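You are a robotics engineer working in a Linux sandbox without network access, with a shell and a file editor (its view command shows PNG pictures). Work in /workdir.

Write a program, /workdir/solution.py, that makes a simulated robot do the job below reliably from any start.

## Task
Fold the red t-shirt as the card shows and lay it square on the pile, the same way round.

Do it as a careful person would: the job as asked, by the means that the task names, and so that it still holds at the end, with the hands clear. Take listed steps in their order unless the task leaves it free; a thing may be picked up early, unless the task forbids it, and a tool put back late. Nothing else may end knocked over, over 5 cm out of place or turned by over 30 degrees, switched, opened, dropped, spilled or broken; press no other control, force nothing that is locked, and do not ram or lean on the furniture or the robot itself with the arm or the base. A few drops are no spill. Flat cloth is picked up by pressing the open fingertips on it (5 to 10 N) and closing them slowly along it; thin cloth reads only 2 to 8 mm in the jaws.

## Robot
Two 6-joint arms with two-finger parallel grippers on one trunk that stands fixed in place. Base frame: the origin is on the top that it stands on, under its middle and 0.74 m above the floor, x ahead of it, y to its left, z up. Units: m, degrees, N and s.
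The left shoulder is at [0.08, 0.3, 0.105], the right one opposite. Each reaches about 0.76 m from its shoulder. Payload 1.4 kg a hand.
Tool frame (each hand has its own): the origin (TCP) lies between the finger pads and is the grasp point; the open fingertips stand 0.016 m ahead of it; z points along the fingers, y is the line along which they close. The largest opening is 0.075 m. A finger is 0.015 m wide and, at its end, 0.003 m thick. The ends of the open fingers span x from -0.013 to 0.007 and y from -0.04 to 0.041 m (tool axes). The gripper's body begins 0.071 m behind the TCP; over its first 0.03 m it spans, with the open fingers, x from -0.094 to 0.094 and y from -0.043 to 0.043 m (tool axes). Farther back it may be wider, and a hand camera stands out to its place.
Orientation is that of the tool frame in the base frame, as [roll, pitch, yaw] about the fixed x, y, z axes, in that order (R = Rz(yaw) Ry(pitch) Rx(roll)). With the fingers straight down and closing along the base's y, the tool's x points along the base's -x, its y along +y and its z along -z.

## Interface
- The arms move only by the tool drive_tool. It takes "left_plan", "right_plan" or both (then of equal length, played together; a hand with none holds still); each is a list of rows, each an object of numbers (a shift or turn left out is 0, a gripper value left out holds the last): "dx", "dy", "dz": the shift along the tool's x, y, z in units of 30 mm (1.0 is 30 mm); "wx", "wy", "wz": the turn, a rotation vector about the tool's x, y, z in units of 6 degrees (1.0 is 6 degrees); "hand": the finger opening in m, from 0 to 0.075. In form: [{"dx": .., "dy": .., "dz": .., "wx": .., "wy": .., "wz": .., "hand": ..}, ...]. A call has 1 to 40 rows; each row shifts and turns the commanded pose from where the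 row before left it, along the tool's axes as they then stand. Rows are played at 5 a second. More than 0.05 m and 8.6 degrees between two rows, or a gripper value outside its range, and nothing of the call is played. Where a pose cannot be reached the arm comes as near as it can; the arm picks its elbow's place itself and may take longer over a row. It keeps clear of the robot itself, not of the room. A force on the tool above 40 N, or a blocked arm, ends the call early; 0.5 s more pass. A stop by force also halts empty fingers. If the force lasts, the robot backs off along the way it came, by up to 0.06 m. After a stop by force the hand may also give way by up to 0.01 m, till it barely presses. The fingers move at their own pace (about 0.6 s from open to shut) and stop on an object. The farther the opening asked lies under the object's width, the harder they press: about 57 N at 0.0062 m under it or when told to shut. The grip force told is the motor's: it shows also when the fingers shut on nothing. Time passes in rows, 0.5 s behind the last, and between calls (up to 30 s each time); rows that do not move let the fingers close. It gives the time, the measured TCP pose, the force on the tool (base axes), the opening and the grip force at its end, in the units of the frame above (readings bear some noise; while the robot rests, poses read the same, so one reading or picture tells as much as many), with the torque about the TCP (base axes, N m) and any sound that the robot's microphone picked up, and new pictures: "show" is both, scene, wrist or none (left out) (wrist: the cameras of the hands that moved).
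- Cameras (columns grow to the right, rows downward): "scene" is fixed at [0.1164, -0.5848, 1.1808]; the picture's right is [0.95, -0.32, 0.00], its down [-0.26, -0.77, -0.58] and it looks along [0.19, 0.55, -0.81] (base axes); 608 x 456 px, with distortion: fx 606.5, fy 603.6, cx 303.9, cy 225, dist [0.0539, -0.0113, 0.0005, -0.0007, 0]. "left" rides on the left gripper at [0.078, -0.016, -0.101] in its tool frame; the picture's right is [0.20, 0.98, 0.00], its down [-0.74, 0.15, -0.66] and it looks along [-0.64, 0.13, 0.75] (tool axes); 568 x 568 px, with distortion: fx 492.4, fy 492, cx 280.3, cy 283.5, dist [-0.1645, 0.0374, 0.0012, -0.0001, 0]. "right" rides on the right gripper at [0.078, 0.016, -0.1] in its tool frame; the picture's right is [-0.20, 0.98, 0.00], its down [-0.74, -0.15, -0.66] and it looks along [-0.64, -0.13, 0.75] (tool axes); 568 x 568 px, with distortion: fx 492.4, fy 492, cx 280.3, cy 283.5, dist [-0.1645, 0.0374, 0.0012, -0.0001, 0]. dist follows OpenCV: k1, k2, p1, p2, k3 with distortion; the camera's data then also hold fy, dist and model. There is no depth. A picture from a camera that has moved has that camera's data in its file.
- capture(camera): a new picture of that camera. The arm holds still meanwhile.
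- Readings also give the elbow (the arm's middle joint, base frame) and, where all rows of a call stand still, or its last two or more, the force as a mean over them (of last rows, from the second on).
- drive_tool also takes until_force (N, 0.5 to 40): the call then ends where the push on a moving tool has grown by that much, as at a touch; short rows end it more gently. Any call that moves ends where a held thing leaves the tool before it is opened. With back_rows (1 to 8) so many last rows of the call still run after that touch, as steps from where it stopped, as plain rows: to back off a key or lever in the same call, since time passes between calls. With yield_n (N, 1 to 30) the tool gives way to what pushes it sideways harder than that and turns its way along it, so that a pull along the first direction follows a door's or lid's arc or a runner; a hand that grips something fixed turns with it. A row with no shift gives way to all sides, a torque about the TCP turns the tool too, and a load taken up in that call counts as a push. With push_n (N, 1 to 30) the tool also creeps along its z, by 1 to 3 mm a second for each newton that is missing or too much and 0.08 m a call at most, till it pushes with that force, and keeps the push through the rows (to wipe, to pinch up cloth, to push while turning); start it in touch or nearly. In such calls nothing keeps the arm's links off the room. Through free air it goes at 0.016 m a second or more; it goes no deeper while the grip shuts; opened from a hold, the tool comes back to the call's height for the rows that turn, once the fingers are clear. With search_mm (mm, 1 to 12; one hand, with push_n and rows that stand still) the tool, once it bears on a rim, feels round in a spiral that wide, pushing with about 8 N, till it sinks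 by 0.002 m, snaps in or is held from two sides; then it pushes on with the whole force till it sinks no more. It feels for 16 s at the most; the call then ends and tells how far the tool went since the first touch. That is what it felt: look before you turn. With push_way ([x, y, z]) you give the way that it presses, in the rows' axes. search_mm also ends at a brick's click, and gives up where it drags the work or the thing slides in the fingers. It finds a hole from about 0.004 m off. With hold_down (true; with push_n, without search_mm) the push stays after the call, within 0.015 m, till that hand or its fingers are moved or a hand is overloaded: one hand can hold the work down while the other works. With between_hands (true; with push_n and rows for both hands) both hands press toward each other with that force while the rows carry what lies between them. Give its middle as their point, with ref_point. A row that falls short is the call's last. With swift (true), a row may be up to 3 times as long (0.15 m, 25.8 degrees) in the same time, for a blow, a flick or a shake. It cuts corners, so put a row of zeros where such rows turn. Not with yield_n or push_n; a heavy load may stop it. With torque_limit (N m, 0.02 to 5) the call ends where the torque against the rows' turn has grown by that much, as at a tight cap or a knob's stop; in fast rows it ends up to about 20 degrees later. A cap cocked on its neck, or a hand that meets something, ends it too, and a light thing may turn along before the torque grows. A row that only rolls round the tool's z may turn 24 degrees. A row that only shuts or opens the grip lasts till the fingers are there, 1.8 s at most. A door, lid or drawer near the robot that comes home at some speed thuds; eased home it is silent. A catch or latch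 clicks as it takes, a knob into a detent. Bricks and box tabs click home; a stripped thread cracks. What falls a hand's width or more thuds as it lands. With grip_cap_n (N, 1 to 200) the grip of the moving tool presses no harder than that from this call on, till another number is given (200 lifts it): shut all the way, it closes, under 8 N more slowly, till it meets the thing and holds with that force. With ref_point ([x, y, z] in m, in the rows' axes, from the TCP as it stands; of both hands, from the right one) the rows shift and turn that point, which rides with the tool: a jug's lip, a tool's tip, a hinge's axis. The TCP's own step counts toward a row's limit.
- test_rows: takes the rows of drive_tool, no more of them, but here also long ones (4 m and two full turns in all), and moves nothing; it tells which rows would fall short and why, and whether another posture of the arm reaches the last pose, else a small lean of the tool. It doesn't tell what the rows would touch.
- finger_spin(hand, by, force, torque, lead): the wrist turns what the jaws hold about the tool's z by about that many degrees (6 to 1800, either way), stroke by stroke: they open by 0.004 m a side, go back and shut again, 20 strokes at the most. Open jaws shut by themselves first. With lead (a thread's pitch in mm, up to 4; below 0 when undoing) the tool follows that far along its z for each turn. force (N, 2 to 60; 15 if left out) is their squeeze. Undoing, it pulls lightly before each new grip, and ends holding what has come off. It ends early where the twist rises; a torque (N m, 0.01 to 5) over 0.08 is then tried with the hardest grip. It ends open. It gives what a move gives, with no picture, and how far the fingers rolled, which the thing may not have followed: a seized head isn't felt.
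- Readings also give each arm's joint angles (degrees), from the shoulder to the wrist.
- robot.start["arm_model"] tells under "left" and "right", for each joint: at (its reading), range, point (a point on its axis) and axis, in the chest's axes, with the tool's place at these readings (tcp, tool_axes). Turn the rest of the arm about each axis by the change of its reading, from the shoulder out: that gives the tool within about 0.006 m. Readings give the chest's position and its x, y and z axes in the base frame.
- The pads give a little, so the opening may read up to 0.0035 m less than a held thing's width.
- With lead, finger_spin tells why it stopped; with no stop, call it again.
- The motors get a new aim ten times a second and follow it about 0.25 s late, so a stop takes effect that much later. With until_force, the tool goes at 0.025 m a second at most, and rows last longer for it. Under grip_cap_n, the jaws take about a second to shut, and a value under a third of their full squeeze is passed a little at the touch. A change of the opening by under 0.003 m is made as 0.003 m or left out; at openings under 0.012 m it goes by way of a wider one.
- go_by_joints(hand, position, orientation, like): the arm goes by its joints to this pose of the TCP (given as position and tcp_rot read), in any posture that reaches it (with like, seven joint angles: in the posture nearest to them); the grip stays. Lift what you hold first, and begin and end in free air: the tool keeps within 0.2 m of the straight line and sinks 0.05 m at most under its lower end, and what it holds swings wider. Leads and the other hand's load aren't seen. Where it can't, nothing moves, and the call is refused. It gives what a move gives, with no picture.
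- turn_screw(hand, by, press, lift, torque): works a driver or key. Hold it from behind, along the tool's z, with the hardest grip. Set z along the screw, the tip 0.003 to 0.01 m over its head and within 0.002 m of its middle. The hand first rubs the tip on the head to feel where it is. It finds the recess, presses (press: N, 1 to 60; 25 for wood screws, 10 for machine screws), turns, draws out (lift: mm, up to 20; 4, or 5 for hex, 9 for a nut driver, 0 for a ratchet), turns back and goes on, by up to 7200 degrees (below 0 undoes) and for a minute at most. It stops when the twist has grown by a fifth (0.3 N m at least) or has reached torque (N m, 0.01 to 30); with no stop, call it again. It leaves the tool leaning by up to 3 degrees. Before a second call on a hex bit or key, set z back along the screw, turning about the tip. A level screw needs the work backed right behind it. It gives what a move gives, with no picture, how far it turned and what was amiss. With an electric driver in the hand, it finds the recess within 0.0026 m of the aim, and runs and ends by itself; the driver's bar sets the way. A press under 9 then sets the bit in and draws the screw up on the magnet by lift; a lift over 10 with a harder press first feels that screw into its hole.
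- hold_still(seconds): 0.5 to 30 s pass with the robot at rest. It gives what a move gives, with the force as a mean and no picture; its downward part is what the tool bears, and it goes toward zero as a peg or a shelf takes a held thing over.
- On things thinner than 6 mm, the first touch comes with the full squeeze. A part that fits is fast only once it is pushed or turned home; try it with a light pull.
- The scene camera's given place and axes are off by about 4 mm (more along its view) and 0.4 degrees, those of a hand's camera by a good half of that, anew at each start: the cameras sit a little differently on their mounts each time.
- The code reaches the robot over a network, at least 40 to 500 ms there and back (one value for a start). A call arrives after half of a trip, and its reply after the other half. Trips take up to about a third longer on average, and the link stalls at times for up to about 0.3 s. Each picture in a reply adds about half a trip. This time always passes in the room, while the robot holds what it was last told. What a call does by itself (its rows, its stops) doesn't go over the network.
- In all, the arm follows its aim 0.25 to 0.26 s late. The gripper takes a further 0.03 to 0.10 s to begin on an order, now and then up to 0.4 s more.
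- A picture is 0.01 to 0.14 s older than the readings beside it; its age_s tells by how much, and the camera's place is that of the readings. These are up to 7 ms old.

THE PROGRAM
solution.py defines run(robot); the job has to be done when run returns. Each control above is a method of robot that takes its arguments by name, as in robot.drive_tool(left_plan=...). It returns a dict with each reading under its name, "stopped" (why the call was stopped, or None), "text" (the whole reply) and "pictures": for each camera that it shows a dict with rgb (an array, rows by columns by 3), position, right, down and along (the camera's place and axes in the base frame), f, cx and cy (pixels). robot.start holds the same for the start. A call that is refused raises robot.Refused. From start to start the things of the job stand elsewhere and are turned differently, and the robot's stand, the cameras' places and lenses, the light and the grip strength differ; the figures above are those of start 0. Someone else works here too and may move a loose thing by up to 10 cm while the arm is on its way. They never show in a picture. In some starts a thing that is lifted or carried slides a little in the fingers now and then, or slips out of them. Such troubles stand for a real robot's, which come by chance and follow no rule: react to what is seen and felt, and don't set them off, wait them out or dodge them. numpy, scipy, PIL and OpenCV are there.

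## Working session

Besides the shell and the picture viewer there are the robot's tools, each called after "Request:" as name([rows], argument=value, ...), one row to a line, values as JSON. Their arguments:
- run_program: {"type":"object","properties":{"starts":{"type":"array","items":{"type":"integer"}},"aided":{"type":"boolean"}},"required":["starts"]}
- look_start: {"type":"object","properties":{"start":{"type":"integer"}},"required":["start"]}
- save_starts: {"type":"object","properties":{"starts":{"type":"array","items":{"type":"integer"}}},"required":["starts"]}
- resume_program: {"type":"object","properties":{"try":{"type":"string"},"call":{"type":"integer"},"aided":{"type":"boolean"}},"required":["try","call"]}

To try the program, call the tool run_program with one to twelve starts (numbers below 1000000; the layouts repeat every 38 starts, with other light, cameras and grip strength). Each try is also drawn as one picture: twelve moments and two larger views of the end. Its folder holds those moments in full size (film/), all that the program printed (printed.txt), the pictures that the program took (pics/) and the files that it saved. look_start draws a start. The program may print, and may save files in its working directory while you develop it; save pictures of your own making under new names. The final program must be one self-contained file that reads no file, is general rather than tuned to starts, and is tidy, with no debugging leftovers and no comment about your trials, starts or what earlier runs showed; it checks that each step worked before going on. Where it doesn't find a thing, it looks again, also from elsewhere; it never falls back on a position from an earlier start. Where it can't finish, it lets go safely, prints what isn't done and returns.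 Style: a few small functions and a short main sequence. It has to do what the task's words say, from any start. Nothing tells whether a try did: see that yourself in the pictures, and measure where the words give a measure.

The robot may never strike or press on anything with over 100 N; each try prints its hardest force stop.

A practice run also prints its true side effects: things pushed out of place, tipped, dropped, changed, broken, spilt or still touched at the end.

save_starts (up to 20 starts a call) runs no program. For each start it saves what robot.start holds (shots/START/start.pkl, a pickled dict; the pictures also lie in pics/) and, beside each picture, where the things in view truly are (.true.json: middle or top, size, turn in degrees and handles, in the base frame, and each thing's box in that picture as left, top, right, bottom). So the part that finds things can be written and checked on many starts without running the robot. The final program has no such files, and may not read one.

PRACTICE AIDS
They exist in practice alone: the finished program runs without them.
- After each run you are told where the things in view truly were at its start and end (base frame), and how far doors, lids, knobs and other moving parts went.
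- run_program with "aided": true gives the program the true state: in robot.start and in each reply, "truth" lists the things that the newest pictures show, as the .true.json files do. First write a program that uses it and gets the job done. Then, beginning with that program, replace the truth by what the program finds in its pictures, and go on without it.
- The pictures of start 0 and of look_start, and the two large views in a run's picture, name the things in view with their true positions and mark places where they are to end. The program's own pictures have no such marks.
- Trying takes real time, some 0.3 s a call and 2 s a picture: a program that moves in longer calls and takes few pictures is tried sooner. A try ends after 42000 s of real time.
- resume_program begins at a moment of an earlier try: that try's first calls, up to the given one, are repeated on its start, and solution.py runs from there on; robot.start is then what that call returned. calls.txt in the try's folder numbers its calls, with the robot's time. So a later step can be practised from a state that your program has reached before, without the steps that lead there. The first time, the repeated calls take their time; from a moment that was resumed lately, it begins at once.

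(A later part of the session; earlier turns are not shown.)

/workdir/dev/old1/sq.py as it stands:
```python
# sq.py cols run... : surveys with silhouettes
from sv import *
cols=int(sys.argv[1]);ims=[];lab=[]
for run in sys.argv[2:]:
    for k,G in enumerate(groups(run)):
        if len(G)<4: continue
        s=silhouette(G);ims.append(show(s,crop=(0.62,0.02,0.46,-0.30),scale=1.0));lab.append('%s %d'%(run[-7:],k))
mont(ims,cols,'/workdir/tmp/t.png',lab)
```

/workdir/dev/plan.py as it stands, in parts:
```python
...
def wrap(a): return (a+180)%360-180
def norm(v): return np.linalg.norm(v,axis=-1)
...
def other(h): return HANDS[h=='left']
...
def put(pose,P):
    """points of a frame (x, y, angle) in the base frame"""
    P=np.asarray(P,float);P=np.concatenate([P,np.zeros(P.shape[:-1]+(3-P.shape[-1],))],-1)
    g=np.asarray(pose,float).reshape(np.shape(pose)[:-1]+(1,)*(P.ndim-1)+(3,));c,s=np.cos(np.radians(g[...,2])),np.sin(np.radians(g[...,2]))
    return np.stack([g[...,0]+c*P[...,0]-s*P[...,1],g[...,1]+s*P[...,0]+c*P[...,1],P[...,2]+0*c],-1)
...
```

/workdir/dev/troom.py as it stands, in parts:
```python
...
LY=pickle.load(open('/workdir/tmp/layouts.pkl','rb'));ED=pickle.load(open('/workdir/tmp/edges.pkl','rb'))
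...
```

```bash
cd /workdir/dev; cat job.py E4.py ../solution.py troom.py sq.py sv.py lv.py fk3.py fake.py
```

```text
from see import *
import troom
OPT={}
def survey(A,z=0.004):
    q=A.quiet;A.quiet=True;V=[]
    A.go({**PARK,'lo':0.075,'ro':0.075},tag='park',show='scene')
    for h in HANDS:
        for v in VIEWS[:3]: A.go({h:mirror(h,v)},tag='view',show='wrist');V.append(A.view(h))
        A.go({h:PARK[h]},tag='park')
    A.quiet=q;A.save();return silhouette(V,z)
def truth(A):
    for l in A.log[::-1]:
        t=thing(l[1]) if l[1].get('truth') and l[1]['pictures'] else None
        if t: print('   truth',*[np.round(np.array(x)*1000).astype(int).tolist() for x in t['own_corners']+[t['neck']]],t['lies_open'],t['top_z']); return np.array(t['own_corners']+[t['neck']])
class Failed(Exception): pass
def step(hands,P,R,**k): return {**{h:(P[i],R[i]) for i,h in enumerate(hands)},**k}
def jaws(hands,o): return {h[0]+'o':o for h in hands}
def pinch(A,hands,P,R,o=0.036,force=6,slide=0):
    A.go({**{h:A.solve(h,P[0,i],R[0,i])[0] for i,h in enumerate(hands)},**jaws(hands,o)},tag='hover',show='wrist')
    A.go(step(hands,P[1]+0.03*UP,R[1],v=0.2),step(hands,P[1]+0.002*UP,R[1],n=2),step(hands,P[1],R[1],n=1,press=force),tag='down',show='wrist')
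    if np.any(slide):
        A.go(*[step(hands,P[1]+slide*f,R[1],n=2,press=force,**jaws(hands,max(o*(1-f),0.014))) for f in(1/3,2/3,1)],tag='slide')
    A.go(jaws(hands,0),step(hands,P[1]+slide+0.02*UP,R[1],n=2),tag='close',show='wrist')
    return all(A.last[h+'_opening']>0.001 for h in hands)
def follow(A,hands,P,R,v=0.15,tag='move',show='scene'): A.go(*[step(hands,p,r,v=v,w=60) for p,r in zip(P,R)],tag=tag,show=show)
def let_go(A,hands,P,R,o=0.02):
    A.go(jaws(hands,o),step(hands,P[-2],R[-2],v=.08),step(hands,P[-1],R[-1]),tag='let go',show='wrist')
def span(A): return norm(A.tip('left')-A.tip('right'))
def checked(c,P,R):
    print('   plan %.1f'%c.sum(),c.round(0).astype(int) if c.sum()>25 else '')
    if c.max()>150: raise Failed('plan')
    return P,R
def narrowed(P,w):
    m=P.mean(-2,keepdims=True);return m+unit(P-m)*w/2
def tighten(A,P,R,w,step=0.015,lag=0.012):
    A.quiet=True
    for w in np.arange(w,w+0.16,step):
        follow(A,HANDS,[narrowed(P,w)],[R],0.2,'taut','none')
        if w-span(A)>lag: break
    A.quiet=False;print('   taut %.3f %.3f'%(w,span(A)));return span(A)
def shake(A,P,R):
    n=np.cross(UP,unit(P[0]-P[1]))
    A.go(*[step(HANDS,P+0.055*k*n,R,n=1) for k in(1,-1,1,-1,1,-1,0)],{'n':5},tag='shake',show='scene')
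def hang_and_lay(A,room,P0,yaw0,path,o=0.036,slack=15,least=0):
    """pinch at P0, lift, and lay along path; yaw0 is the fingers' heading at the pinch"""
    w=norm(path[0,0]-path[0,1]);w0=min(norm(P0[0]-P0[1]),w)
    P=np.r_[[P0],[narrowed(0.65*P0*[1,1,0]+0.35*path[0]*[1,1,0]+0.5*path[0,0,2]*UP,w0)],path];a=np.unwrap(bearing(P[:,0]-P[:,1]),period=360)
    P,R=checked(*plan(room,HANDS,P,yaw0+(a-a[0])[:,None],0.45,slack))
    pinch(A,HANDS,P,R,o);w0=max(w0,w-0.08) if not least else 0.3
    follow(A,HANDS,[P[2],narrowed(P[3],w0)],R[2:4],0.2,'lift','none');w=tighten(A,P[3],R[3],w0+0.015,0.025 if least else 0.015)
    if w<least:
        follow(A,HANDS,[narrowed(P[3],w-0.03)],R[3:4],0.2,'slack');shake(A,narrowed(P[3],w-0.03),R[3]);w=tighten(A,P[3],R[3],w,0.02)
    P=narrowed(P,w-0.002);follow(A,HANDS,P[3:4],R[3:4],0.1,'hang');follow(A,HANDS,P[4:5],R[4:5],0.1,'touch')
    follow(A,HANDS,P[5:-2],R[5:-2],0.13,'lay');let_go(A,HANDS,P,R)
def ordered(P0,*more):
    k=1 if strain(P0[None])<strain(P0[None,::-1]) else -1
    return [x[::k] for x in(P0,)+more]
def open_by_tips(A,room,P0,out):
    c,g,path=open_place(room,0.44,0.28);path[0,:,2]=0.4;P0,out=ordered(P0,out)
    hang_and_lay(A,room,P0,bearing(out),path,0.045,45,0.41)
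def snap(seen,p,n):
    t=np.arange(-0.03,0.03,0.001);inside=sample(seen['depth'],p+t[:,None]*n)>0
    return p+t[inside.argmax()]*n if inside.any() else p
def lay_by_hem(A,room,seen,hem):
    n=toward(hem[2]);P0,=ordered(np.array([snap(seen,p,n)+0.01*n for p in put(hem,[(0,.13),(0,-.13)])]))
    c,g,pleat,path=flat_place(room);print('   flat %.0f'%c,g.round(2),pleat)
    hang_and_lay(A,room,P0,np.full(2,hem[2]+90),narrowed(path,0.26));return g,pleat
def turn_over(A,room,seen,hem,collar,sides):
    best=[];edge=OPT['shoulder']
    for (s,o),(cost,place) in room['strips'].items():
        if -s not in sides: continue
        n,m=toward(hem[2]),-toward(collar[2]-s*20*edge)
        P0=np.array([snap(seen,put(hem,V(0,-s*STRIP)),n)+0.01*n,snap(seen,put(collar,V(-.017,-s*STRIP)),m)+(0.01 if edge else 0.02)*m])[::o]
        best.append((cost+2*strain(P0[None])+crowding(room,P0,0.04).sum(),s,o,P0,place))
    c,s,o,P0,place=min(best,key=lambda b:b[0]);print('   first %.0f'%c,s,o,place.round(2))
    hang_and_lay(A,room,P0,np.array([hem[2]+90,collar[2]+(90-s*15)*edge])[::o],put(place,first_fold(s))[:,::o]);return place,s
def fold_first(A,room,seen,g,pleat):
    collar,c1=find(seen,COLLAR,g);hem,c2=find(seen,HEM,np.r_[put(g,V(pleat-LENGTH))[:2],g[2]]);print('   collar',collar.round(3),'%.1f'%(c1*1e3),'hem',hem.round(3),'%.1f'%(c2*1e3))
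    return turn_over(A,room,seen,hem,collar,(1,-1))
def extreme(seen,g,direction,zone=lambda p:p[:,0]<1):
    p=(put((0,0,-g[2]),rim(seen['mask'])-g[:2]));p=p[zone(p)];return p[dot(p,V(*direction)).argmax()]
def shifted(g,x,y=0): return np.r_[put(g,V(x,y))[:2],g[2]]
def half_frame(seen,g,s):
    g,c=find(seen,[(-.185,-s*BODY),(-.192,-s*.2),(-.11,-s*.248),(-.044,-s*.145),(0,-s*.056),(-.016,0),(0,s*.056),(-.017,s*STRIP),(-LENGTH,s*STRIP),(-LENGTH,-s*BODY),(-.185,-s*BODY)][::s],g)
    g[:]=find(seen,[(-.04,s*STRIP),(-LENGTH,s*STRIP),(-LENGTH,0)][::s],g,0.025)[0]
    hem=extreme(seen,g,(-1,-s),lambda p:p[:,0]<-.3);cuff=extreme(seen,g,(.3,-s),lambda p:p[:,0]>-.25);print('   half',g.round(3),'%.1f'%(c*1e3),hem.round(3)[:2],cuff.round(3)[:2],extreme(seen,g,(1,0)).round(3)[:2]);return g,hem,cuff
def fold_again(A,room,seen,g,s):
    g,hem,cuff=half_frame(seen,g,s);collar,c=find(seen,COLLAR[:-1] if s>0 else COLLAR[1:],g,0.04);print('   collar',collar.round(3),'%.1f'%(c*1e3))
    side=extreme(seen,g,(0,-s),lambda p:np.abs(p[:,0]+LENGTH-0.04)<0.02)[1]
    return turn_over(A,room,seen,shifted(g,-LENGTH,side+s*BODY),collar,(-s,))
def fold(A,room,edge,inward,land,v=0.1,lean=0.45,o=0.036):
    """edge points, their inward normals, and where the held points land"""
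    P=arc(edge+BITE*inward,land);P[0]=edge+0.01*inward;k=1 if strain(P)<strain(P[:,::-1]) else -1
    P,R=checked(*plan(room,HANDS,P[:,::k],np.tile(bearing(inward[::k])+90,(len(P),1)),lean,15))
    pinch(A,HANDS,P,R,o);follow(A,HANDS,P[2:5],R[2:5],v,'raise','both');follow(A,HANDS,P[5:-2],R[5:-2],v,'fold','both');let_go(A,HANDS,P,R)
def fold_second(A,room,seen,g,s):
    g,hem,cuff=half_frame(seen,g,s);n=toward(g[2]+s*np.array([90,90]));d=OPT['cuff']
    edge=np.array([snap(seen,p,m) for p,m in zip(put(g,[hem+V(.018),cuff+V(-d,s*d*.55)]),n)])
    a=put((0,0,-g[2]),edge+BITE*n-V(*g[:2]));land=a*[1,-1,1]+V(0,-s*(2*STRIP+0.004),.008)
    fold(A,room,edge,n,put(g,land),lean=OPT['lean']);return g
def fold_hem(A,room,seen,g):
    g,c=find(seen,[(-.04,STRIP),(-LENGTH,STRIP),(-LENGTH,-STRIP),(-.04,-STRIP)],g,0.04);end=lambda p:p[:,0]<-.3
    l,r,top=extreme(seen,g,(-1,1),end),extreme(seen,g,(-1,-1),end),extreme(seen,g,(1,0));print('   strip',g.round(3),'%.1f'%(c*1e3),l.round(3)[:2],r.round(3)[:2],top.round(3)[:2])
    n=toward(g[2]);a=np.array([l+V(0,-.022),r+V(0,.022)]);edge=np.array([snap(seen,p,n) for p in put(g,a)])
    fold(A,room,edge,np.array([n,n]),put(g,(a-a.mean(0))*[0,1,0]+V(top[0]-.025-BITE,0,.02)),0.13);return shifted(g,top[0]-.11)
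def flip(A,room,seen,g,target,o=0.06,inset=0.02):
    n=-toward(g[2]);P0,=ordered(np.array([snap(seen,p,n)+inset*n for p in put(g,[(.1,.066),(.1,-.066)])]))
    P,R=checked(*flip_plan(room,g,P0,target,inset+o/2-0.008))
    pinch(A,HANDS,P,R,o,8);follow(A,HANDS,P[2:6],R[2:6],.12,'lift','both');follow(A,HANDS,P[6:-2],R[6:-2],.09,'lay','both');let_go(A,HANDS,P,R,0.025)
def carry(A,room,seen,g,pile,short=0,x=0.03,o=0.046,inset=0.01,tip=8):
    edge=[extreme(seen,g,(0,s),lambda p:np.abs(p[:,0]-x)<0.012)[1]-s*inset for s in(1,-1)]
    P0,=ordered(put(g,[(x,e,0.001) for e in edge]));P,R=checked(*carry_plan(room,g,P0,shifted(pile,0,short),0.042,x,tip))
    pinch(A,HANDS,P,R,o,8);follow(A,HANDS,P[2:3],R[2:3],.1,'lift','both')
    follow(A,HANDS,P[3:6],R[3:6],.12,'carry','both');follow(A,HANDS,P[6:-2],R[6:-2],.06,'lay','both')
    if short:
        let_go(A,['right'],P[:,1:],R[:,1:],0.025);P=P[:,:1]-short*toward(pile[2]+90);follow(A,['left'],[P[-3]+0.004*UP,P[-3]],R[[-3,-3]],.05,'drag','both')
    let_go(A,HANDS[:P.shape[1]],P,R,0.025)
def look(A,room,h,target,z=0.004):
    V=[];A.go({**PARK,'lo':0.075,'ro':0.075},tag='park',show='scene')
    for q in view_poses(room,h,np.r_[target[:2],z]): A.go({h:q},tag='view',show='wrist');V.append(A.view(h))
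    A.go({h:PARK[h]},tag='park');truth(A);A.save();return silhouette(V,z)
def roll(A,room,seen,g,target,z,way,x=0.02,o=0.046,inset=0.01):
    edge=[extreme(seen,g,(0,s),lambda p:np.abs(p[:,0]-x)<0.012)[1]-s*inset for s in(1,-1)]
    P0,=ordered(put(g,[(x,e,0.001) for e in edge]));P,R=checked(*roll_plan(room,g,P0,target,z,x,way))
    pinch(A,HANDS,P,R,o,8);follow(A,HANDS,P[2:5],R[2:5],.1,'lift','both');follow(A,HANDS,P[5:7],R[5:7],.1,'roll','both');follow(A,HANDS,P[7:9],R[7:9],.1,'rolled','both')
    follow(A,HANDS,P[9:11],R[9:11],.1,'carry','both');follow(A,HANDS,P[11:-2],R[11:-2],.06,'lay','both');let_go(A,HANDS,P,R,0.025)
def packet(seen,g):
    g,c=find(seen,box(.22,.18),g);print('   packet',g.round(3),'%.1f'%(c*1e3),*[extreme(seen,g,d).round(3)[:2] for d in((1,0),(-1,0),(0,1),(0,-1))]);return g
import sys; sys.path.insert(0,'/workdir/dev')
from job import *
def main(A):
    n=start_no(); T=troom.LY[n%38]; room=troom.true_room(n); room['strips']=strip_places(room)
    k=[18,16,11,34,26,3,7,13,21,17,8,15].index(n);OPT.update(shoulder=k%2,cuff=(.018,.04)[k//2%2],lean=(.45,.9)[k%3==0]);print(OPT,k)
    t=T['red t-shirt'];c=np.array(t['centre'])
    A.go({**PARK},tag='park'); calibrate(A,c); A.quiet=False;C=truth(A)
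    for i in range(3):
        S=turn(UP,bearing(C[2]-C[3])-bearing(V(0.046,0.178)))
        P0=np.array([C[2]+S@[-0.008,0.006,0],C[3]+S@[0.012,-0.014,0]])*[1,1,0];out=np.array([S@[.7,.7,0],S@[.1,-1,0]])
        if i: out=unit(C[2]-C[3])*[[1],[-1]]*[1,1,0];P0=C[2:4]*[1,1,0]-0.015*out
        open_by_tips(A,room,P0,out);seen=survey(A);C=truth(A)
        mid=(C[2]+C[3])/2;up=np.cross(C[1]-C[0],mid-C[0])[2]>0
        hem,c=find(seen,HEM,np.r_[(C[0]+C[1])[:2]/2,bearing(C[1]-C[0])+(90 if up else -90)]);print('   face up',up,hem.round(3),'%.1f'%(c*1e3))
        if norm(C[0]-C[1])>0.27 and c<0.006: break
    g,pleat=lay_by_hem(A,room,seen,hem);seen=survey(A);truth(A)
    g,s=fold_first(A,room,seen,g,pleat);seen=survey(A);truth(A)
    if up: g,s=fold_again(A,room,seen,g,s);seen=survey(A);truth(A)
    g=fold_second(A,room,seen,g,s);seen=survey(A,0.006);truth(A)
    g=fold_hem(A,room,seen,g);seen=survey(A,0.01);truth(A)
    b=T['folded blue t-shirt'];transfer(A,room,seen,g,np.r_[b['centre'][:2],b['yaw']+90],tip=(5,20)[k//4%2],slide=(0,0.016)[k%3==1])
def run(robot):
    A=Arms(robot)
    try: main(A)
    except Failed as e: print('FAILED',e)
    A.save()
import sys; sys.path.insert(0,'/workdir/dev')
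from job import *
import sv
def run(robot):
    A=resume(robot,'014_start18');n=18;room=troom.true_room(n);b=troom.LY[n]['folded blue t-shirt'];pile=np.r_[b['centre'][:2],b['yaw']+90]
    seen=silhouette(sv.groups('014_start18')[-1],0.01);g=np.array([0.282,0.181,67.8]);t=np.array([.36,.1,150])
    roll(A,room,seen,g,t,0,1);seen=look(A,room,'left',t,0.012);g=packet(seen,t)
    carry(A,room,seen,g,pile);packet(look(A,room,'left',pile,0.054),pile)
from plan import *
LY=pickle.load(open('/workdir/tmp/layouts.pkl','rb'));ED=pickle.load(open('/workdir/tmp/edges.pkl','rb'))
def px(p): return np.stack([(Y0-p[...,1])/RES,(X0-p[...,0])/RES],-1)
def true_room(n):
    n%=38;t=LY[n];M=np.zeros(SHAPE,np.uint8);X,Y=np.meshgrid(X0-RES*np.arange(SHAPE[0]),Y0-RES*np.arange(SHAPE[1]),indexing='ij');H=np.zeros(SHAPE,np.float32)
    M[((X-Y)/2**.5>ED[n][1]) if n in ED else (X<-0.05)|(X>0.66)]=1
    def f(pose,a,b,v,z):
        r=[px(put(pose,[(s*a/2,u*b/2) for s,u in((1,1),(1,-1),(-1,-1),(-1,1))])).round().astype(np.int32)];cv2.fillPoly(M,r,v);cv2.fillPoly(H,r,z)
    for k,v,z in(('folded blue t-shirt',2,.045),('folded yellow t-shirt',2,.045),('folding card',3,.1),('wash basket',3,.09)):
        if k in t: o=t[k];f(o['centre'][:2]+[o['yaw']],*o['size'][:2],v,z)
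    M[np.hypot(X,Y)<0.05]=3
    for s in(1,-1): f((.06,.3*s,0),.07,.2,4,.01);M[np.hypot(X-.06,Y-.3*s)<0.05]=3
    d=lambda m:cv2.distanceTransform(m.astype(np.uint8),cv2.DIST_L2,5)*RES
    return dict(clear=d(M==0)-d(M>0),height=H,cls=M)
def draw(room,polys,scale=1.45):
    im=np.array([[220,220,220],[120,90,40],[60,120,220],[30,30,30],[110,110,110]],np.uint8)[room['cls']]
    for P,col in polys: cv2.polylines(im,[px(P).round().astype(np.int32)],True,col)
    return cv2.resize(im[20:200,50:260],None,fx=scale,fy=scale)
if __name__=='__main__':
    from util import mont
    ims=[];lab=[]
    for n in [28,6,31,10,25,0,5,16,29,4,33,9,12,18,11]:
        room=true_room(n);polys=[];t=time.time();print(n,end=' ');room['strips']=strip_places(room)
        print(*['%d:%.0f'%(g[2],c) for c,g in room['strips'].values()],end=' ')
        (s,o),(c,g)=min(room['strips'].items(),key=lambda x:x[1][0]);polys.append((put(g,half_outline(s)),(255,0,0)))
        for order,col in((1,(0,160,0)),(-1,(200,0,200))):
            c,g,pl,path=flat_place(room,order);T=TEE.copy();T[T[:,0]<-.4,0]+=pl;polys.append((put(g,T),col));print('| flat %.0f %d %.2f'%(c,g[2],pl),end=' ')
        c,g,path=open_place(room,.44,.28);polys.append((put(g,[(0,.16),(0,-.16),(-.28,-.22),(-.28,.22)]),(0,0,255)));print('| open %.0f %d'%(c,g[2]))
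        ims.append(draw(room,polys));lab.append(n)
    print(time.time()-t);mont(ims,5,'/workdir/tmp/t.png',lab)
# sq.py cols scale stages run... : surveys (stages: comma list, negative from the end, or 'a')
from sv import *
cols=int(sys.argv[1]);sc=float(sys.argv[2]);ims=[];lab=[]
for run in sys.argv[5:]:
    run=sys.argv[4]+'_start'+run;G=groups(run)
    for k in (range(len(G)) if sys.argv[3]=='a' else map(int,sys.argv[3].split(','))):
        if not -len(G)<=k<len(G): continue
        front=int(run.split('start')[1])%38 in(11,26,34)
        ims.append(show({'views':G[k]},crop=(0.58,0.04,0.36,-0.36) if front else (0.58,0.04,0.46,-0.26),scale=sc));lab.append('%s %d'%(run.split('start')[1],k))
mont(ims,cols,'/workdir/tmp/t.png',lab)
from see import *
from util import mont
import sys
def groups(run):
    L=pickle.load(open(f'/workdir/runs/{run}/log.pkl','rb'));G=[[]]
    F={h:unhidden([l[1]['pictures'][h] for l in L if l[0]=='cal' and h in l[1]['pictures']]) for h in HANDS} if any(l[0]=='cal' for l in L) else L[0][2]['free']
    for l in L:
        if l[0]=='view': G[-1]+=[{**c,'free':F[k]} for k,c in l[1]['pictures'].items() if k!='scene']
        elif l[0]!='park' and G[-1]: G.append([])
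    return [g for g in G if len(g)>1]
def photo(views,z=0.004):
    t=w=0
    for v in views:
        d=np.minimum(cv2.distanceTransform(np.pad(colours(v)[1].astype(np.uint8),1),cv2.DIST_L2,3)[1:-1,1:-1],150)/150
        k=from_above(v,d,z)[...,None]**4;t=t+from_above(v,v['rgb'],z)*k;w=w+k
    return (t/(w+1e-9)).astype(np.uint8)
def show(seen,polys=(),dots=(),z=0.004,crop=(0.66,0.02,0.5,-0.34),scale=1.25):
    im=cv2.resize(photo(seen['views'],z),None,fx=scale,fy=scale);f=lambda P:(np.stack([Y0-P[...,1],X0-P[...,0]],-1)/FINE*scale+(scale-1)/2).round().astype(np.int32)
    if seen.get('mask') is not None and seen['mask'].any(): cv2.polylines(im,[f(rim(seen['mask']))],True,(255,255,0))
    for P in polys: cv2.polylines(im,[f(np.asarray(P))],False,(0,255,255))
    for p in dots: cv2.circle(im,tuple(map(int,f(np.asarray(p)))),3,(0,0,255),-1)
    (c0,r0),(c1,r1)=f(np.array([[crop[0],crop[2]],[crop[1],crop[3]]]));return im[r0:r1,c0:c1]
if __name__=='__main__':
    ims=[];lab=[]
    for run in('009_start18','009_start34','010_start34','011_start18','009_start3','009_start49'):
        t=time.time();s=silhouette(groups(run)[-1]);t1=time.time();a,c=find(s,HEM);b,d=find(s,COLLAR);print(run,t1-t,time.time()-t1,s['holes'].sum())
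        ims.append(show(s,[put(a,HEM),put(b,COLLAR)]));lab.append('%s %.1f %.1f'%(run,c*1e3,d*1e3))
    mont(ims,3,'/workdir/tmp/t.png',lab)
# lv.py run size cols idx:cam ...
from util import *
import sys
L=pickle.load(open(f'/workdir/runs/{sys.argv[1]}/log.pkl','rb'));sz=int(sys.argv[2]);ims=[];lab=[]
if len(sys.argv)<5: print([(i,l[0],''.join(k[0] for k in l[1]['pictures'])) for i,l in enumerate(L)]);sys.exit()
for a in sys.argv[4:]:
    i,c=int(a[:-1]),{'l':'left','r':'right','s':'scene'}[a[-1]]
    im=L[i][1]['pictures'][c]['rgb'];ims.append(cv2.resize(im,(sz,sz*im.shape[0]//im.shape[1]),interpolation=cv2.INTER_AREA));lab.append(a+' '+L[i][0])
mont(ims,int(sys.argv[3]),'/workdir/tmp/t.png',lab)
# dry run with ideal silhouettes
import sys; sys.path.insert(0,'/workdir/dev')
from fake import *
import job,troom
from see import *
S={}
def synth(poly):
    m=np.zeros(GRID.shape[:2],np.uint8);cv2.fillPoly(m,[(np.stack([Y0-poly[:,1],X0-poly[:,0]],-1)/FINE).round().astype(np.int32)],1);m=m>0
    return dict(mask=m,holes=m&False,depth=depth_in(m),views=[])
def hook(name,f):
    g=getattr(job,name)
    def w(*a,**k): r=g(*a,**k);f(r,a);return r
    setattr(job,name,w)
def s1(r,a):
    g=open_place(a[1],.44,.28)[1];C=put(g,[(0,.16),(0,-.16),(-.28,-.22),(-.28,.22),(-.2,0)]);S['poly']=C[:4];S['C']=C[[1,0,3,2,4]] if S['flip'] else C
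def s2(r,a): T=TEE.copy();T[T[:,0]<-.4,0]+=r[1];S['poly']=put(r[0],T)
def s3(r,a): T=TEE.copy();T[:,1]=r[1]*np.minimum(r[1]*T[:,1],STRIP);S['poly']=put(r[0],T)
def s4(r,a): T=TEE.copy();T[:,1]=np.clip(T[:,1],-STRIP,STRIP);S['poly']=put(r,T)
def s5(r,a): S['poly']=put(r,box(.22,.18))
for n,f in zip(('open_by_tips','lay_by_hem','turn_over','fold_second','fold_hem'),(s1,s2,s3,s4,s5)): hook(n,f)
sv=job.survey;job.tighten=lambda A,P,R,w,s=0:norm(P[0]-P[1]);job.silhouette=lambda V,z=0:synth(S['poly'])
tr=job.truth;job.truth=lambda A:S['C'] if 'C' in S else tr(A)
note=Arms.note
def quiet(s,*a,**k): s.quiet=True;note(s,*a,**k)
Arms.note=quiet;Arms.save=lambda s:0
for a in sys.argv[1:]:
    n=int(a.rstrip('f'));S.clear();S['flip']=a[-1]=='f';d=f'/tmp/fake/000_start{n}';os.makedirs(d,exist_ok=True);os.chdir(d)
    sp=importlib.util.spec_from_file_location('sol','/workdir/solution.py');m=importlib.util.module_from_spec(sp);sp.loader.exec_module(m)
    F=Fake(n);print('START',a);m.run(F);print('time',F.t)
# kinematic stand-in: python3 fake.py start
import sys,os,importlib.util; sys.path.insert(0,'/workdir/dev')
from lib import *
import lib
lib.fit=lambda V:{h:np.zeros(15) for h in HANDS}
class Refused(Exception): pass
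class Fake:
    Refused=Refused
    def __init__(s,n):
        s.start=pickle.load(open(f'/workdir/shots/{n%38}/start.pkl','rb')); s.t=0
        s.p={h:(np.array(s.start[h+'_position']),Rot.from_euler('xyz',s.start[h+'_tcp_rot'],degrees=True).as_matrix()) for h in HANDS}; s.o={h:0.075 for h in HANDS}
        s.T=list(pickle.load(open('/workdir/tmp/layouts.pkl','rb'))[n%38].values()); s.start['truth']=s.T
    def reply(s,txt='',pics=()):
        r=dict(time_s=s.t,stopped=None,text=txt,pictures={k:s.start['pictures'][k] for k in pics},truth=s.T)
        for h in HANDS:
            p,R=s.p[h];q,m=ik(h,p+R@TIP,R);g=SIDE[h];j=q*[-g,1,1,1,g,-g]+[0,0,0,0,90,0]
            r.update({h+'_joint angles':np.insert(j,2,0).tolist(),h+'_position':p.tolist(),h+'_contact_force':[0,0,0],h+'_opening':s.o[h]})
        return r
    def drive_tool(s,left_plan=None,right_plan=None,swift=False,show='none',**k):
        P={h:p for h,p in zip(HANDS,(left_plan,right_plan)) if p}; txt=set()
        for i in range(len(list(P.values())[0])):
            for h in P:
                w=P[h][i];p,R=s.p[h];d=np.array([w.get(a,0) for a in('dx','dy','dz')])*.03;a=np.array([w.get(a,0) for a in('wx','wy','wz')])*6.
                if np.linalg.norm(d)>0.05*(1+2*swift) or np.linalg.norm(a)>8.6*(1+2*swift): raise Refused(f'row {i} {h} {d} {a}')
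                s.p[h]=(p+R@d,R@turn(a,1));s.o[h]=w.get('hand',s.o[h])
            B=[]
            for h in HANDS:
                q,m=ik(h,s.p[h][0]+s.p[h][1]@TIP,s.p[h][1]);B.append(balls(h,q))
                if m<-0.5: txt.add(h+' LIMIT')
                if selfgap(B[-1])<0: txt.add(h+' SELF')
            if gap(*B)<0: txt.add('ARMS')
            s.t+=0.2
        s.t+=0.7
        return s.reply('\n'.join(txt),{'none':[],'scene':['scene'],'wrist':list(P),'both':list(P)+['scene']}[show])
if __name__=='__main__':
  for n in map(int,sys.argv[1:]):
    d=f'/tmp/fake/000_start{n}';os.makedirs(d,exist_ok=True);os.chdir(d)
    sp=importlib.util.spec_from_file_location('sol','/workdir/solution.py');m=importlib.util.module_from_spec(sp);sp.loader.exec_module(m)
    F=Fake(n);m.run(F);print('start',n,'time',F.t)
```

```bash
cd /workdir/dev; python3 lv.py 016_start18 400 4; cat ../runs/016_start18/printed.txt | cut -c1-260; ls ../runs/016_start18 ../runs/016_start18/film; python3 sq.py 6 0.9 a 014 18 21
```

```text
[(0, 'hover', 'rl'), (1, 'down', 'rl'), (2, 'close', 'rl'), (3, 'lift', 'srl'), (4, 'roll', 'srl'), (5, 'rolled', 'srl'), (6, 'carry', 'srl'), (7, 'lay', 'srl'), (8, 'let go', 'rl'), (9, 'park', 's'), (10, 'view', 'l'), (11, 'view', 'l'), (12, 'view', 'l'), (13, 'park', ''), (14, 'hover', 'rl'), (15, 'down', 'rl'), (16, 'close', 'rl'), (17, 'lift', 'srl'), (18, 'carry', 'srl'), (19, 'lay', 'srl'), (20, 'let go', 'rl'), (21, 'park', 's'), (22, 'view', 'l'), (23, 'view', 'l'), (24, 'view', 'l'), (25, 'park', '')]
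resumed at park 312.9 312.9
   plan 28.3 [ 1  1  1  1  1  1 14  5  1  0  0  0  0  0]
6 rolled  t=328.7 real=47 rows=20S l[364, 214, 190] e[-36, -10, 40] F[-2, -2, -4] o0.0057 r[296, 96, 190] e[36, 17, -33] F[-2, -3, -3] o0.0051 right hand out of reach, approached as far as the arm can: row 8 (row 8: the arm would meet the other arm; short by 0
   truth [383, 92, 25] [399, 162, 1] [349, 31, 19] [340, 96, 32] [395, 142, 2] 0.19 0.071
   packet [ 3.08000e-01  8.60000e-02 -1.63654e+02] 7.8 [0.064 0.057] [-0.117  0.012] [-0.018  0.094] [-0.094 -0.095]
   plan 33.7 [ 0  3  1  0  0  5  8 13  3  1]
   truth [638, 291, 28] [669, 390, 10] [597, 341, 72] [629, 410, 97] [608, 428, 47] 0.17 0.105
   packet [  0.652   0.376 135.186] 8.7 [0.114 0.061] [-0.033  0.06 ] [0.044 0.095] [ 0.065 -0.089]
../runs/016_start18:
calls.txt
film
film.png
log.pkl
moves.txt
pics
printed.txt
solution.py

../runs/016_start18/film:
00_311s.png
01_324s.png
02_326s.png
03_329s.png
04_332s.png
05_334s.png
06_339s.png
07_354s.png
08_359s.png
09_361s.png
10_368s.png
11_376s.png
```

View /workdir/tmp/t.png

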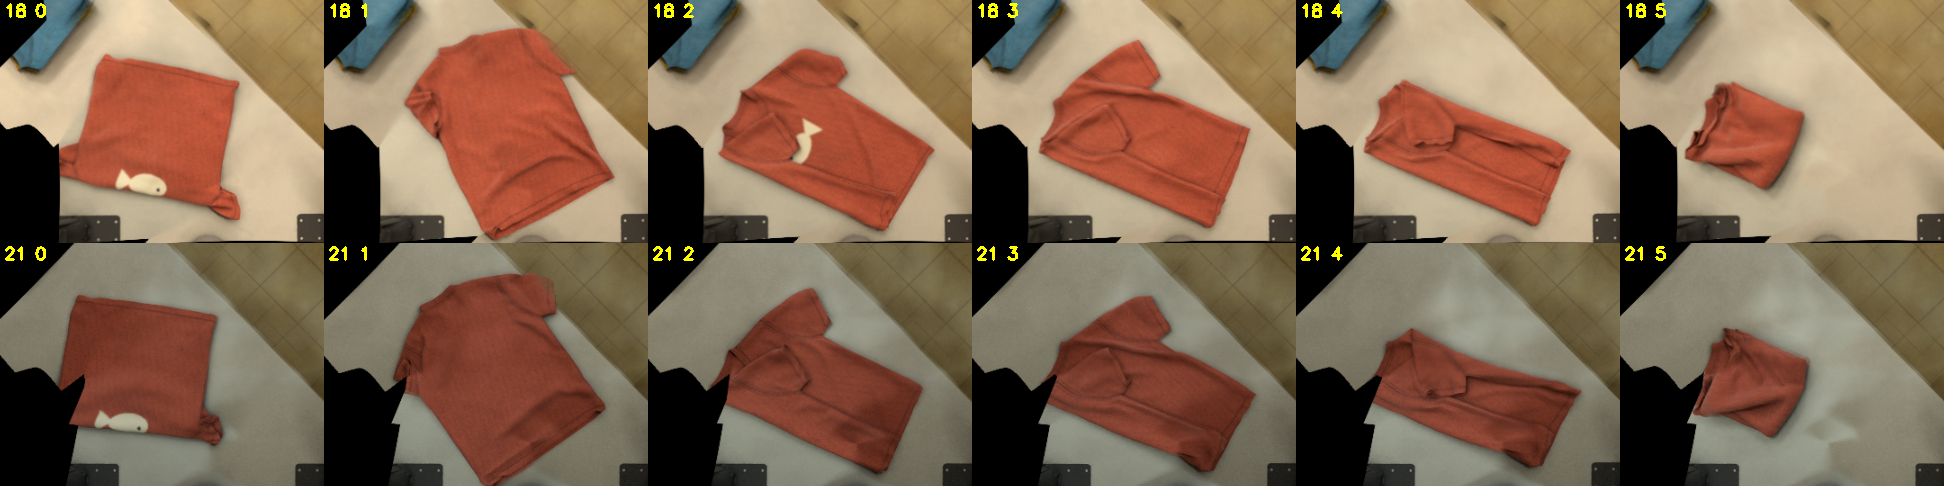

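View /workdir/start0/pics/000_scene.png

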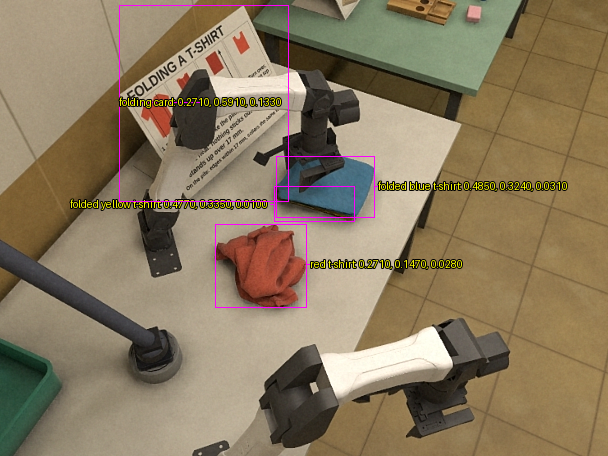

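```bash
cd /workdir/dev; python3 lv.py 016_start18 380 5 2l 2r 3s 3l 3r 4s 4l 4r 5s 5l 6s 7s 9s 17s 18s
```

```text
(no output)
```

View /workdir/tmp/t.png

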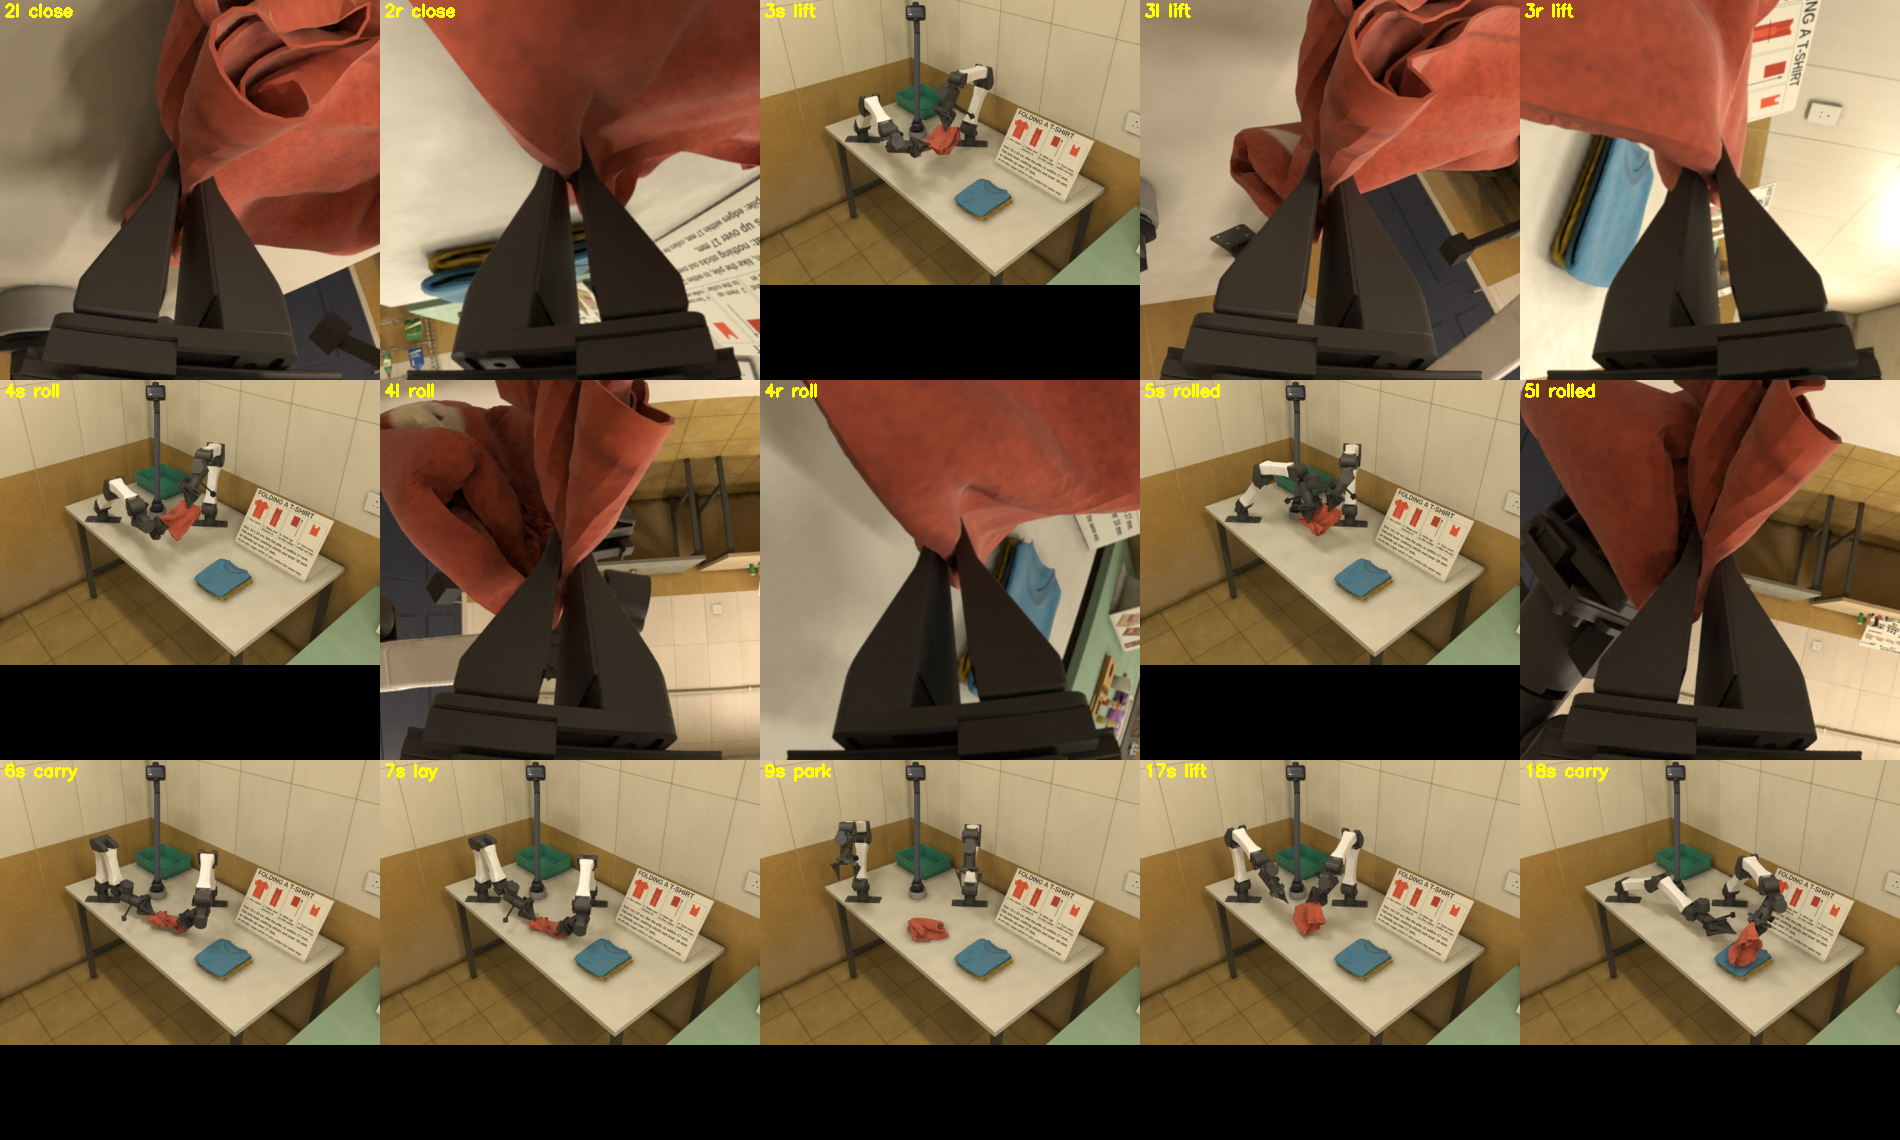

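```bash
cd /workdir/dev; cat > d1.py <<'E'
from troom import *
from util import mont
rows=[]
for n in range(38):
    b=LY[n]['folded blue t-shirt'];g=np.r_[b['centre'][:2],wrap(b['yaw']+90)];far='right' if g[1]>0 else 'left'
    C=put(g,[(.11,.09),(0,.09),(-.11,.09),(-.11,0),(-.11,-.09),(0,-.09),(.11,-.09),(.11,0)])
    d=norm(C[:,:2]-BASE[far][:2]);e=norm(C[:,:2]-BASE[other(far)][:2])
    rows.append((d.min(),n,g,d,e))
print('order: collar+ mid+ fold+ fold0 fold- mid- collar- collar0')
for m,n,g,d,e in sorted(rows,key=lambda r:r[0]): print('%2d (%.2f %.2f %4d)'%(n,*g),'far',*['%2d'%(x*100) for x in d],' near',*['%2d'%(x*100) for x in e])
E
python3 d1.py
```

```text
order: collar+ mid+ fold+ fold0 fold- mid- collar- collar0
 6 (0.47 0.22  116) far 64 58 53 62 70 74 79 71  near 28 35 43 49 55 49 44 36
31 (0.48 0.24  122) far 65 59 56 65 74 76 80 72  near 28 36 44 50 56 49 44 36
28 (0.39 0.28  158) far 56 57 60 68 77 75 74 65  near 20 31 42 43 46 37 28 23
25 (0.48 0.26  125) far 66 62 59 67 76 79 82 74  near 28 36 44 50 56 49 44 36
10 (0.47 0.25  141) far 61 59 60 69 78 77 78 70  near 27 37 47 50 55 46 39 32
12 (0.50 0.26  157) far 60 62 66 74 83 79 77 68  near 31 42 53 54 57 47 38 33
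 1 (0.56 0.30  116) far 75 69 65 74 82 86 91 83  near 37 41 48 55 62 57 54 45
30 (0.51 0.31  134) far 69 66 65 74 83 84 87 78  near 30 38 47 52 58 51 46 38
14 (0.50 0.30  143) far 66 65 66 75 84 83 84 75  near 29 39 49 53 58 50 43 36
19 (0.50 0.33  158) far 66 68 71 80 88 85 84 75  near 30 40 51 54 57 48 40 34
 0 (0.48 0.32  142) far 68 66 66 75 84 84 85 77  near 28 37 47 51 56 48 42 35
 5 (0.47 0.38  126) far 76 71 67 75 84 87 92 84  near 29 33 40 46 54 49 47 38
 8 (0.56 0.28  133) far 69 67 67 76 85 85 87 78  near 36 44 53 58 64 56 50 43
29 (0.45 0.42  115) far 82 74 68 75 83 89 95 88  near 31 31 35 43 52 49 49 40
34 (0.17 -0.51   35) far 68 73 79 86 94 89 85 76  near 15 14 19 26 34 31 32 24
15 (0.57 0.29  141) far 69 69 70 79 88 87 87 78  near 37 46 56 60 65 57 50 43
36 (0.51 0.35  144) far 71 70 70 79 88 88 88 80  near 30 39 49 53 59 51 45 37
16 (0.45 0.42  135) far 77 72 70 79 87 90 93 85  near 27 32 40 46 53 48 45 36
23 (0.56 0.32  135) far 73 70 70 79 88 88 90 81  near 35 43 52 57 63 56 51 43
 4 (0.55 0.38  169) far 70 75 80 88 96 91 87 79  near 36 46 57 59 62 53 43 39
37 (0.59 0.33  153) far 71 73 76 85 93 90 89 80  near 38 48 59 62 66 57 49 43
11 (0.19 -0.54  -25) far 85 78 71 79 87 93 99 91  near 33 23 13 19 27 33 41 36
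24 (0.56 0.37  158) far 72 74 78 86 95 92 90 81  near 36 46 57 60 64 55 47 41
18 (0.54 0.38  139) far 75 73 73 82 91 91 93 84  near 34 42 50 56 62 55 50 42
33 (0.56 0.37  134) far 77 74 73 82 91 92 94 86  near 37 43 52 58 64 58 53 45
32 (0.59 0.35  129) far 78 75 73 82 91 93 95 87  near 40 46 54 60 67 61 56 48
27 (0.56 0.39  155) far 74 75 79 87 96 93 92 83  near 36 46 56 60 64 56 48 42
 2 (0.60 0.40  105) far 89 81 74 82 90 95 102 95  near 46 45 48 56 65 63 64 55
 7 (0.62 0.33  131) far 77 75 74 83 92 93 95 86  near 42 49 57 63 70 63 58 50
13 (0.58 0.40  119) far 84 79 74 83 92 95 100 92  near 42 44 50 57 65 61 59 50
22 (0.60 0.35  136) far 77 76 75 84 93 93 95 86  near 40 48 56 62 68 61 56 48
17 (0.62 0.39  111) far 88 81 76 84 92 97 102 95  near 47 48 52 60 68 66 65 56
 3 (0.57 0.44  119) far 87 81 76 85 93 97 102 94  near 42 44 48 56 64 61 60 51
26 (0.20 -0.59  -19) far 88 82 77 85 93 97 103 95  near 36 26 18 25 33 38 46 40
35 (0.61 0.39  143) far 80 79 80 89 98 97 98 89  near 41 49 58 64 70 62 56 49
 9 (0.63 0.43  128) far 87 83 81 90 99 101 104 95  near 46 50 56 63 71 66 63 54
21 (0.62 0.43  138) far 84 82 82 91 100 100 102 93  near 44 50 58 64 71 65 60 52
20 (0.56 0.54  162) far 86 88 92 100 109 106 104 95  near 41 49 58 63 69 61 55 47
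```

```bash
cd /workdir/dev; python3 lv.py 014_start18 400 4 | tr -d "' " | cut -c1-6000 | tail -c 1100; python3 lv.py 014_start21 400 4 | tr -d "' " | tail -c 700; python3 lv.py 015_start18 400 4; grep -n "def transfer" -A22 ../runs/014_start18/*.py old1/* 2>/dev/null | head -40
```

```text
5,park,),(66,view,r),(67,view,r),(68,view,r),(69,park,),(70,hover,rl),(71,down,rl),(72,close,rl),(73,lift,),(74,taut,),(75,taut,),(76,taut,),(77,hang,s),(78,touch,s),(79,lay,s),(80,letgo,rl),(81,park,s),(82,view,l),(83,view,l),(84,view,l),(85,park,),(86,view,r),(87,view,r),(88,view,r),(89,park,),(90,hover,rl),(91,down,rl),(92,close,rl),(93,lift,),(94,taut,),(95,taut,),(96,hang,s),(97,touch,s),(98,lay,s),(99,letgo,rl),(100,park,s),(101,view,l),(102,view,l),(103,view,l),(104,park,),(105,view,r),(106,view,r),(107,view,r),(108,park,),(109,hover,rl),(110,down,rl),(111,close,rl),(112,raise,srl),(113,fold,srl),(114,letgo,rl),(115,park,s),(116,view,l),(117,view,l),(118,view,l),(119,park,),(120,view,r),(121,view,r),(122,view,r),(123,park,),(124,hover,rl),(125,down,rl),(126,close,rl),(127,raise,srl),(128,fold,srl),(129,letgo,rl),(130,park,s),(131,view,l),(132,view,l),(133,view,l),(134,park,),(135,view,r),(136,view,r),(137,view,r),(138,park,),(139,hover,l),(140,down,l),(141,close,l),(142,lift,sl),(143,carry,sl),(144,tip,sl),(145,lay,sl),(146,letgo,l),(147,pview,sl),(148,pview,sl),(149,park,s)]
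,lay,s),(98,letgo,rl),(99,park,s),(100,view,l),(101,view,l),(102,view,l),(103,park,),(104,view,r),(105,view,r),(106,view,r),(107,park,),(108,hover,rl),(109,down,rl),(110,close,rl),(111,raise,srl),(112,fold,srl),(113,letgo,rl),(114,park,s),(115,view,l),(116,view,l),(117,view,l),(118,park,),(119,view,r),(120,view,r),(121,view,r),(122,park,),(123,hover,rl),(124,down,rl),(125,close,rl),(126,raise,srl),(127,fold,srl),(128,letgo,rl),(129,park,s),(130,view,l),(131,view,l),(132,view,l),(133,park,),(134,view,r),(135,view,r),(136,view,r),(137,park,),(138,hover,l),(139,down,l),(140,close,l),(141,lift,sl),(142,carry,sl),(143,tip,sl),(144,lay,sl),(145,letgo,l),(146,pview,sl),(147,pview,sl),(148,park,s)]
[(0, 'hover', 'rl'), (1, 'down', 'rl'), (2, 'close', 'rl'), (3, 'lift', 'srl'), (4, 'taut', ''), (5, 'carry', 'srl'), (6, 'tip', 'srl'), (7, 'lay', 'srl'), (8, 'let go', 'rl'), (9, 'park', ''), (10, 'pview', 'l'), (11, 'pview', 'l'), (12, 'pview', 'l'), (13, 'pview', 'l'), (14, 'park', 's')]
old1/job.py:85:def transfer(A,room,seen,g,pile,tip=10,o=0.06,inset=0.018):
old1/job.py-86-    g,c=find(seen,box(.22,.18),g);print('   packet',g.round(3),'%.1f'%(c*1e3),*[extreme(seen,g,d).round(3)[:2] for d in((1,0),(-1,0),(0,1),(0,-1))])
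old1/job.py-87-    h='left' if pile[1]>0 else 'right';best=[]
old1/job.py-88-    for s in(1,-1):
old1/job.py-89-        edge=extreme(seen,g,(0,s),lambda p:np.abs(p[:,0])<0.015)[1]
old1/job.py-90-        up=put(g,[V(0,edge-s*inset,0.002),V(0,s*.05,.1),V(0,0,.24)]);down=put(pile,[V(0,-s*(STRIP-.02-d),z+.055) for d,z in lay_path(0.16,0,0.01)])
old1/job.py-91-        P=np.r_[up,swing(h,up[-1],down[0]),down][:,None];t=wrap(pile[2]-g[2])
old1/job.py-92-        for t in(t,t-360*np.sign(t)):
old1/job.py-93-            best.append(plan(room,[h],P,g[2]+t*np.array([0,0,0,1/3,2/3,1,1,1,1,1])[:,None],0.9,0,tip*toward(g[2]-90*s)))
old1/job.py-94-    c,P,R=min(best,key=lambda b:b[0]);print('   plans',*['%.1f'%b[0] for b in best])
old1/job.py-95-    pinch(A,[h],P,R,o,8);follow(A,[h],P[2:4],R[2:4],.12,'lift');follow(A,[h],P[4:7],R[4:7],.15,'carry');follow(A,[h],P[7:-2],R[7:-2],.1,'lay');let_go(A,[h],P,R,0.04)
old1/job.py-96-    for t in(-20,20):
old1/job.py-97-        p=V(*pile[:2],.3)-0.1*toward(az(h,pile)+3*t);p=BASE[h]*[1,1,0]+max(norm((p-BASE[h])[:2]),.24)*toward(az(h,p))+.3*UP
old1/job.py-98-        A.go({h:A.solve(h,p,tool(az(h,p)+np.sign(t)*90,-20))[0],**jaws([h],.075)},tag='view',show='both')
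old1/job.py-99-    truth(A);A.save()
```

```bash
cd /workdir/dev; python3 lv.py 014_start18 380 5 133l 140l 141l 142s 142l 143s 144s 145s 145l 146l 147l 148l 148s 127s 128s
```

```text
(no output)
```

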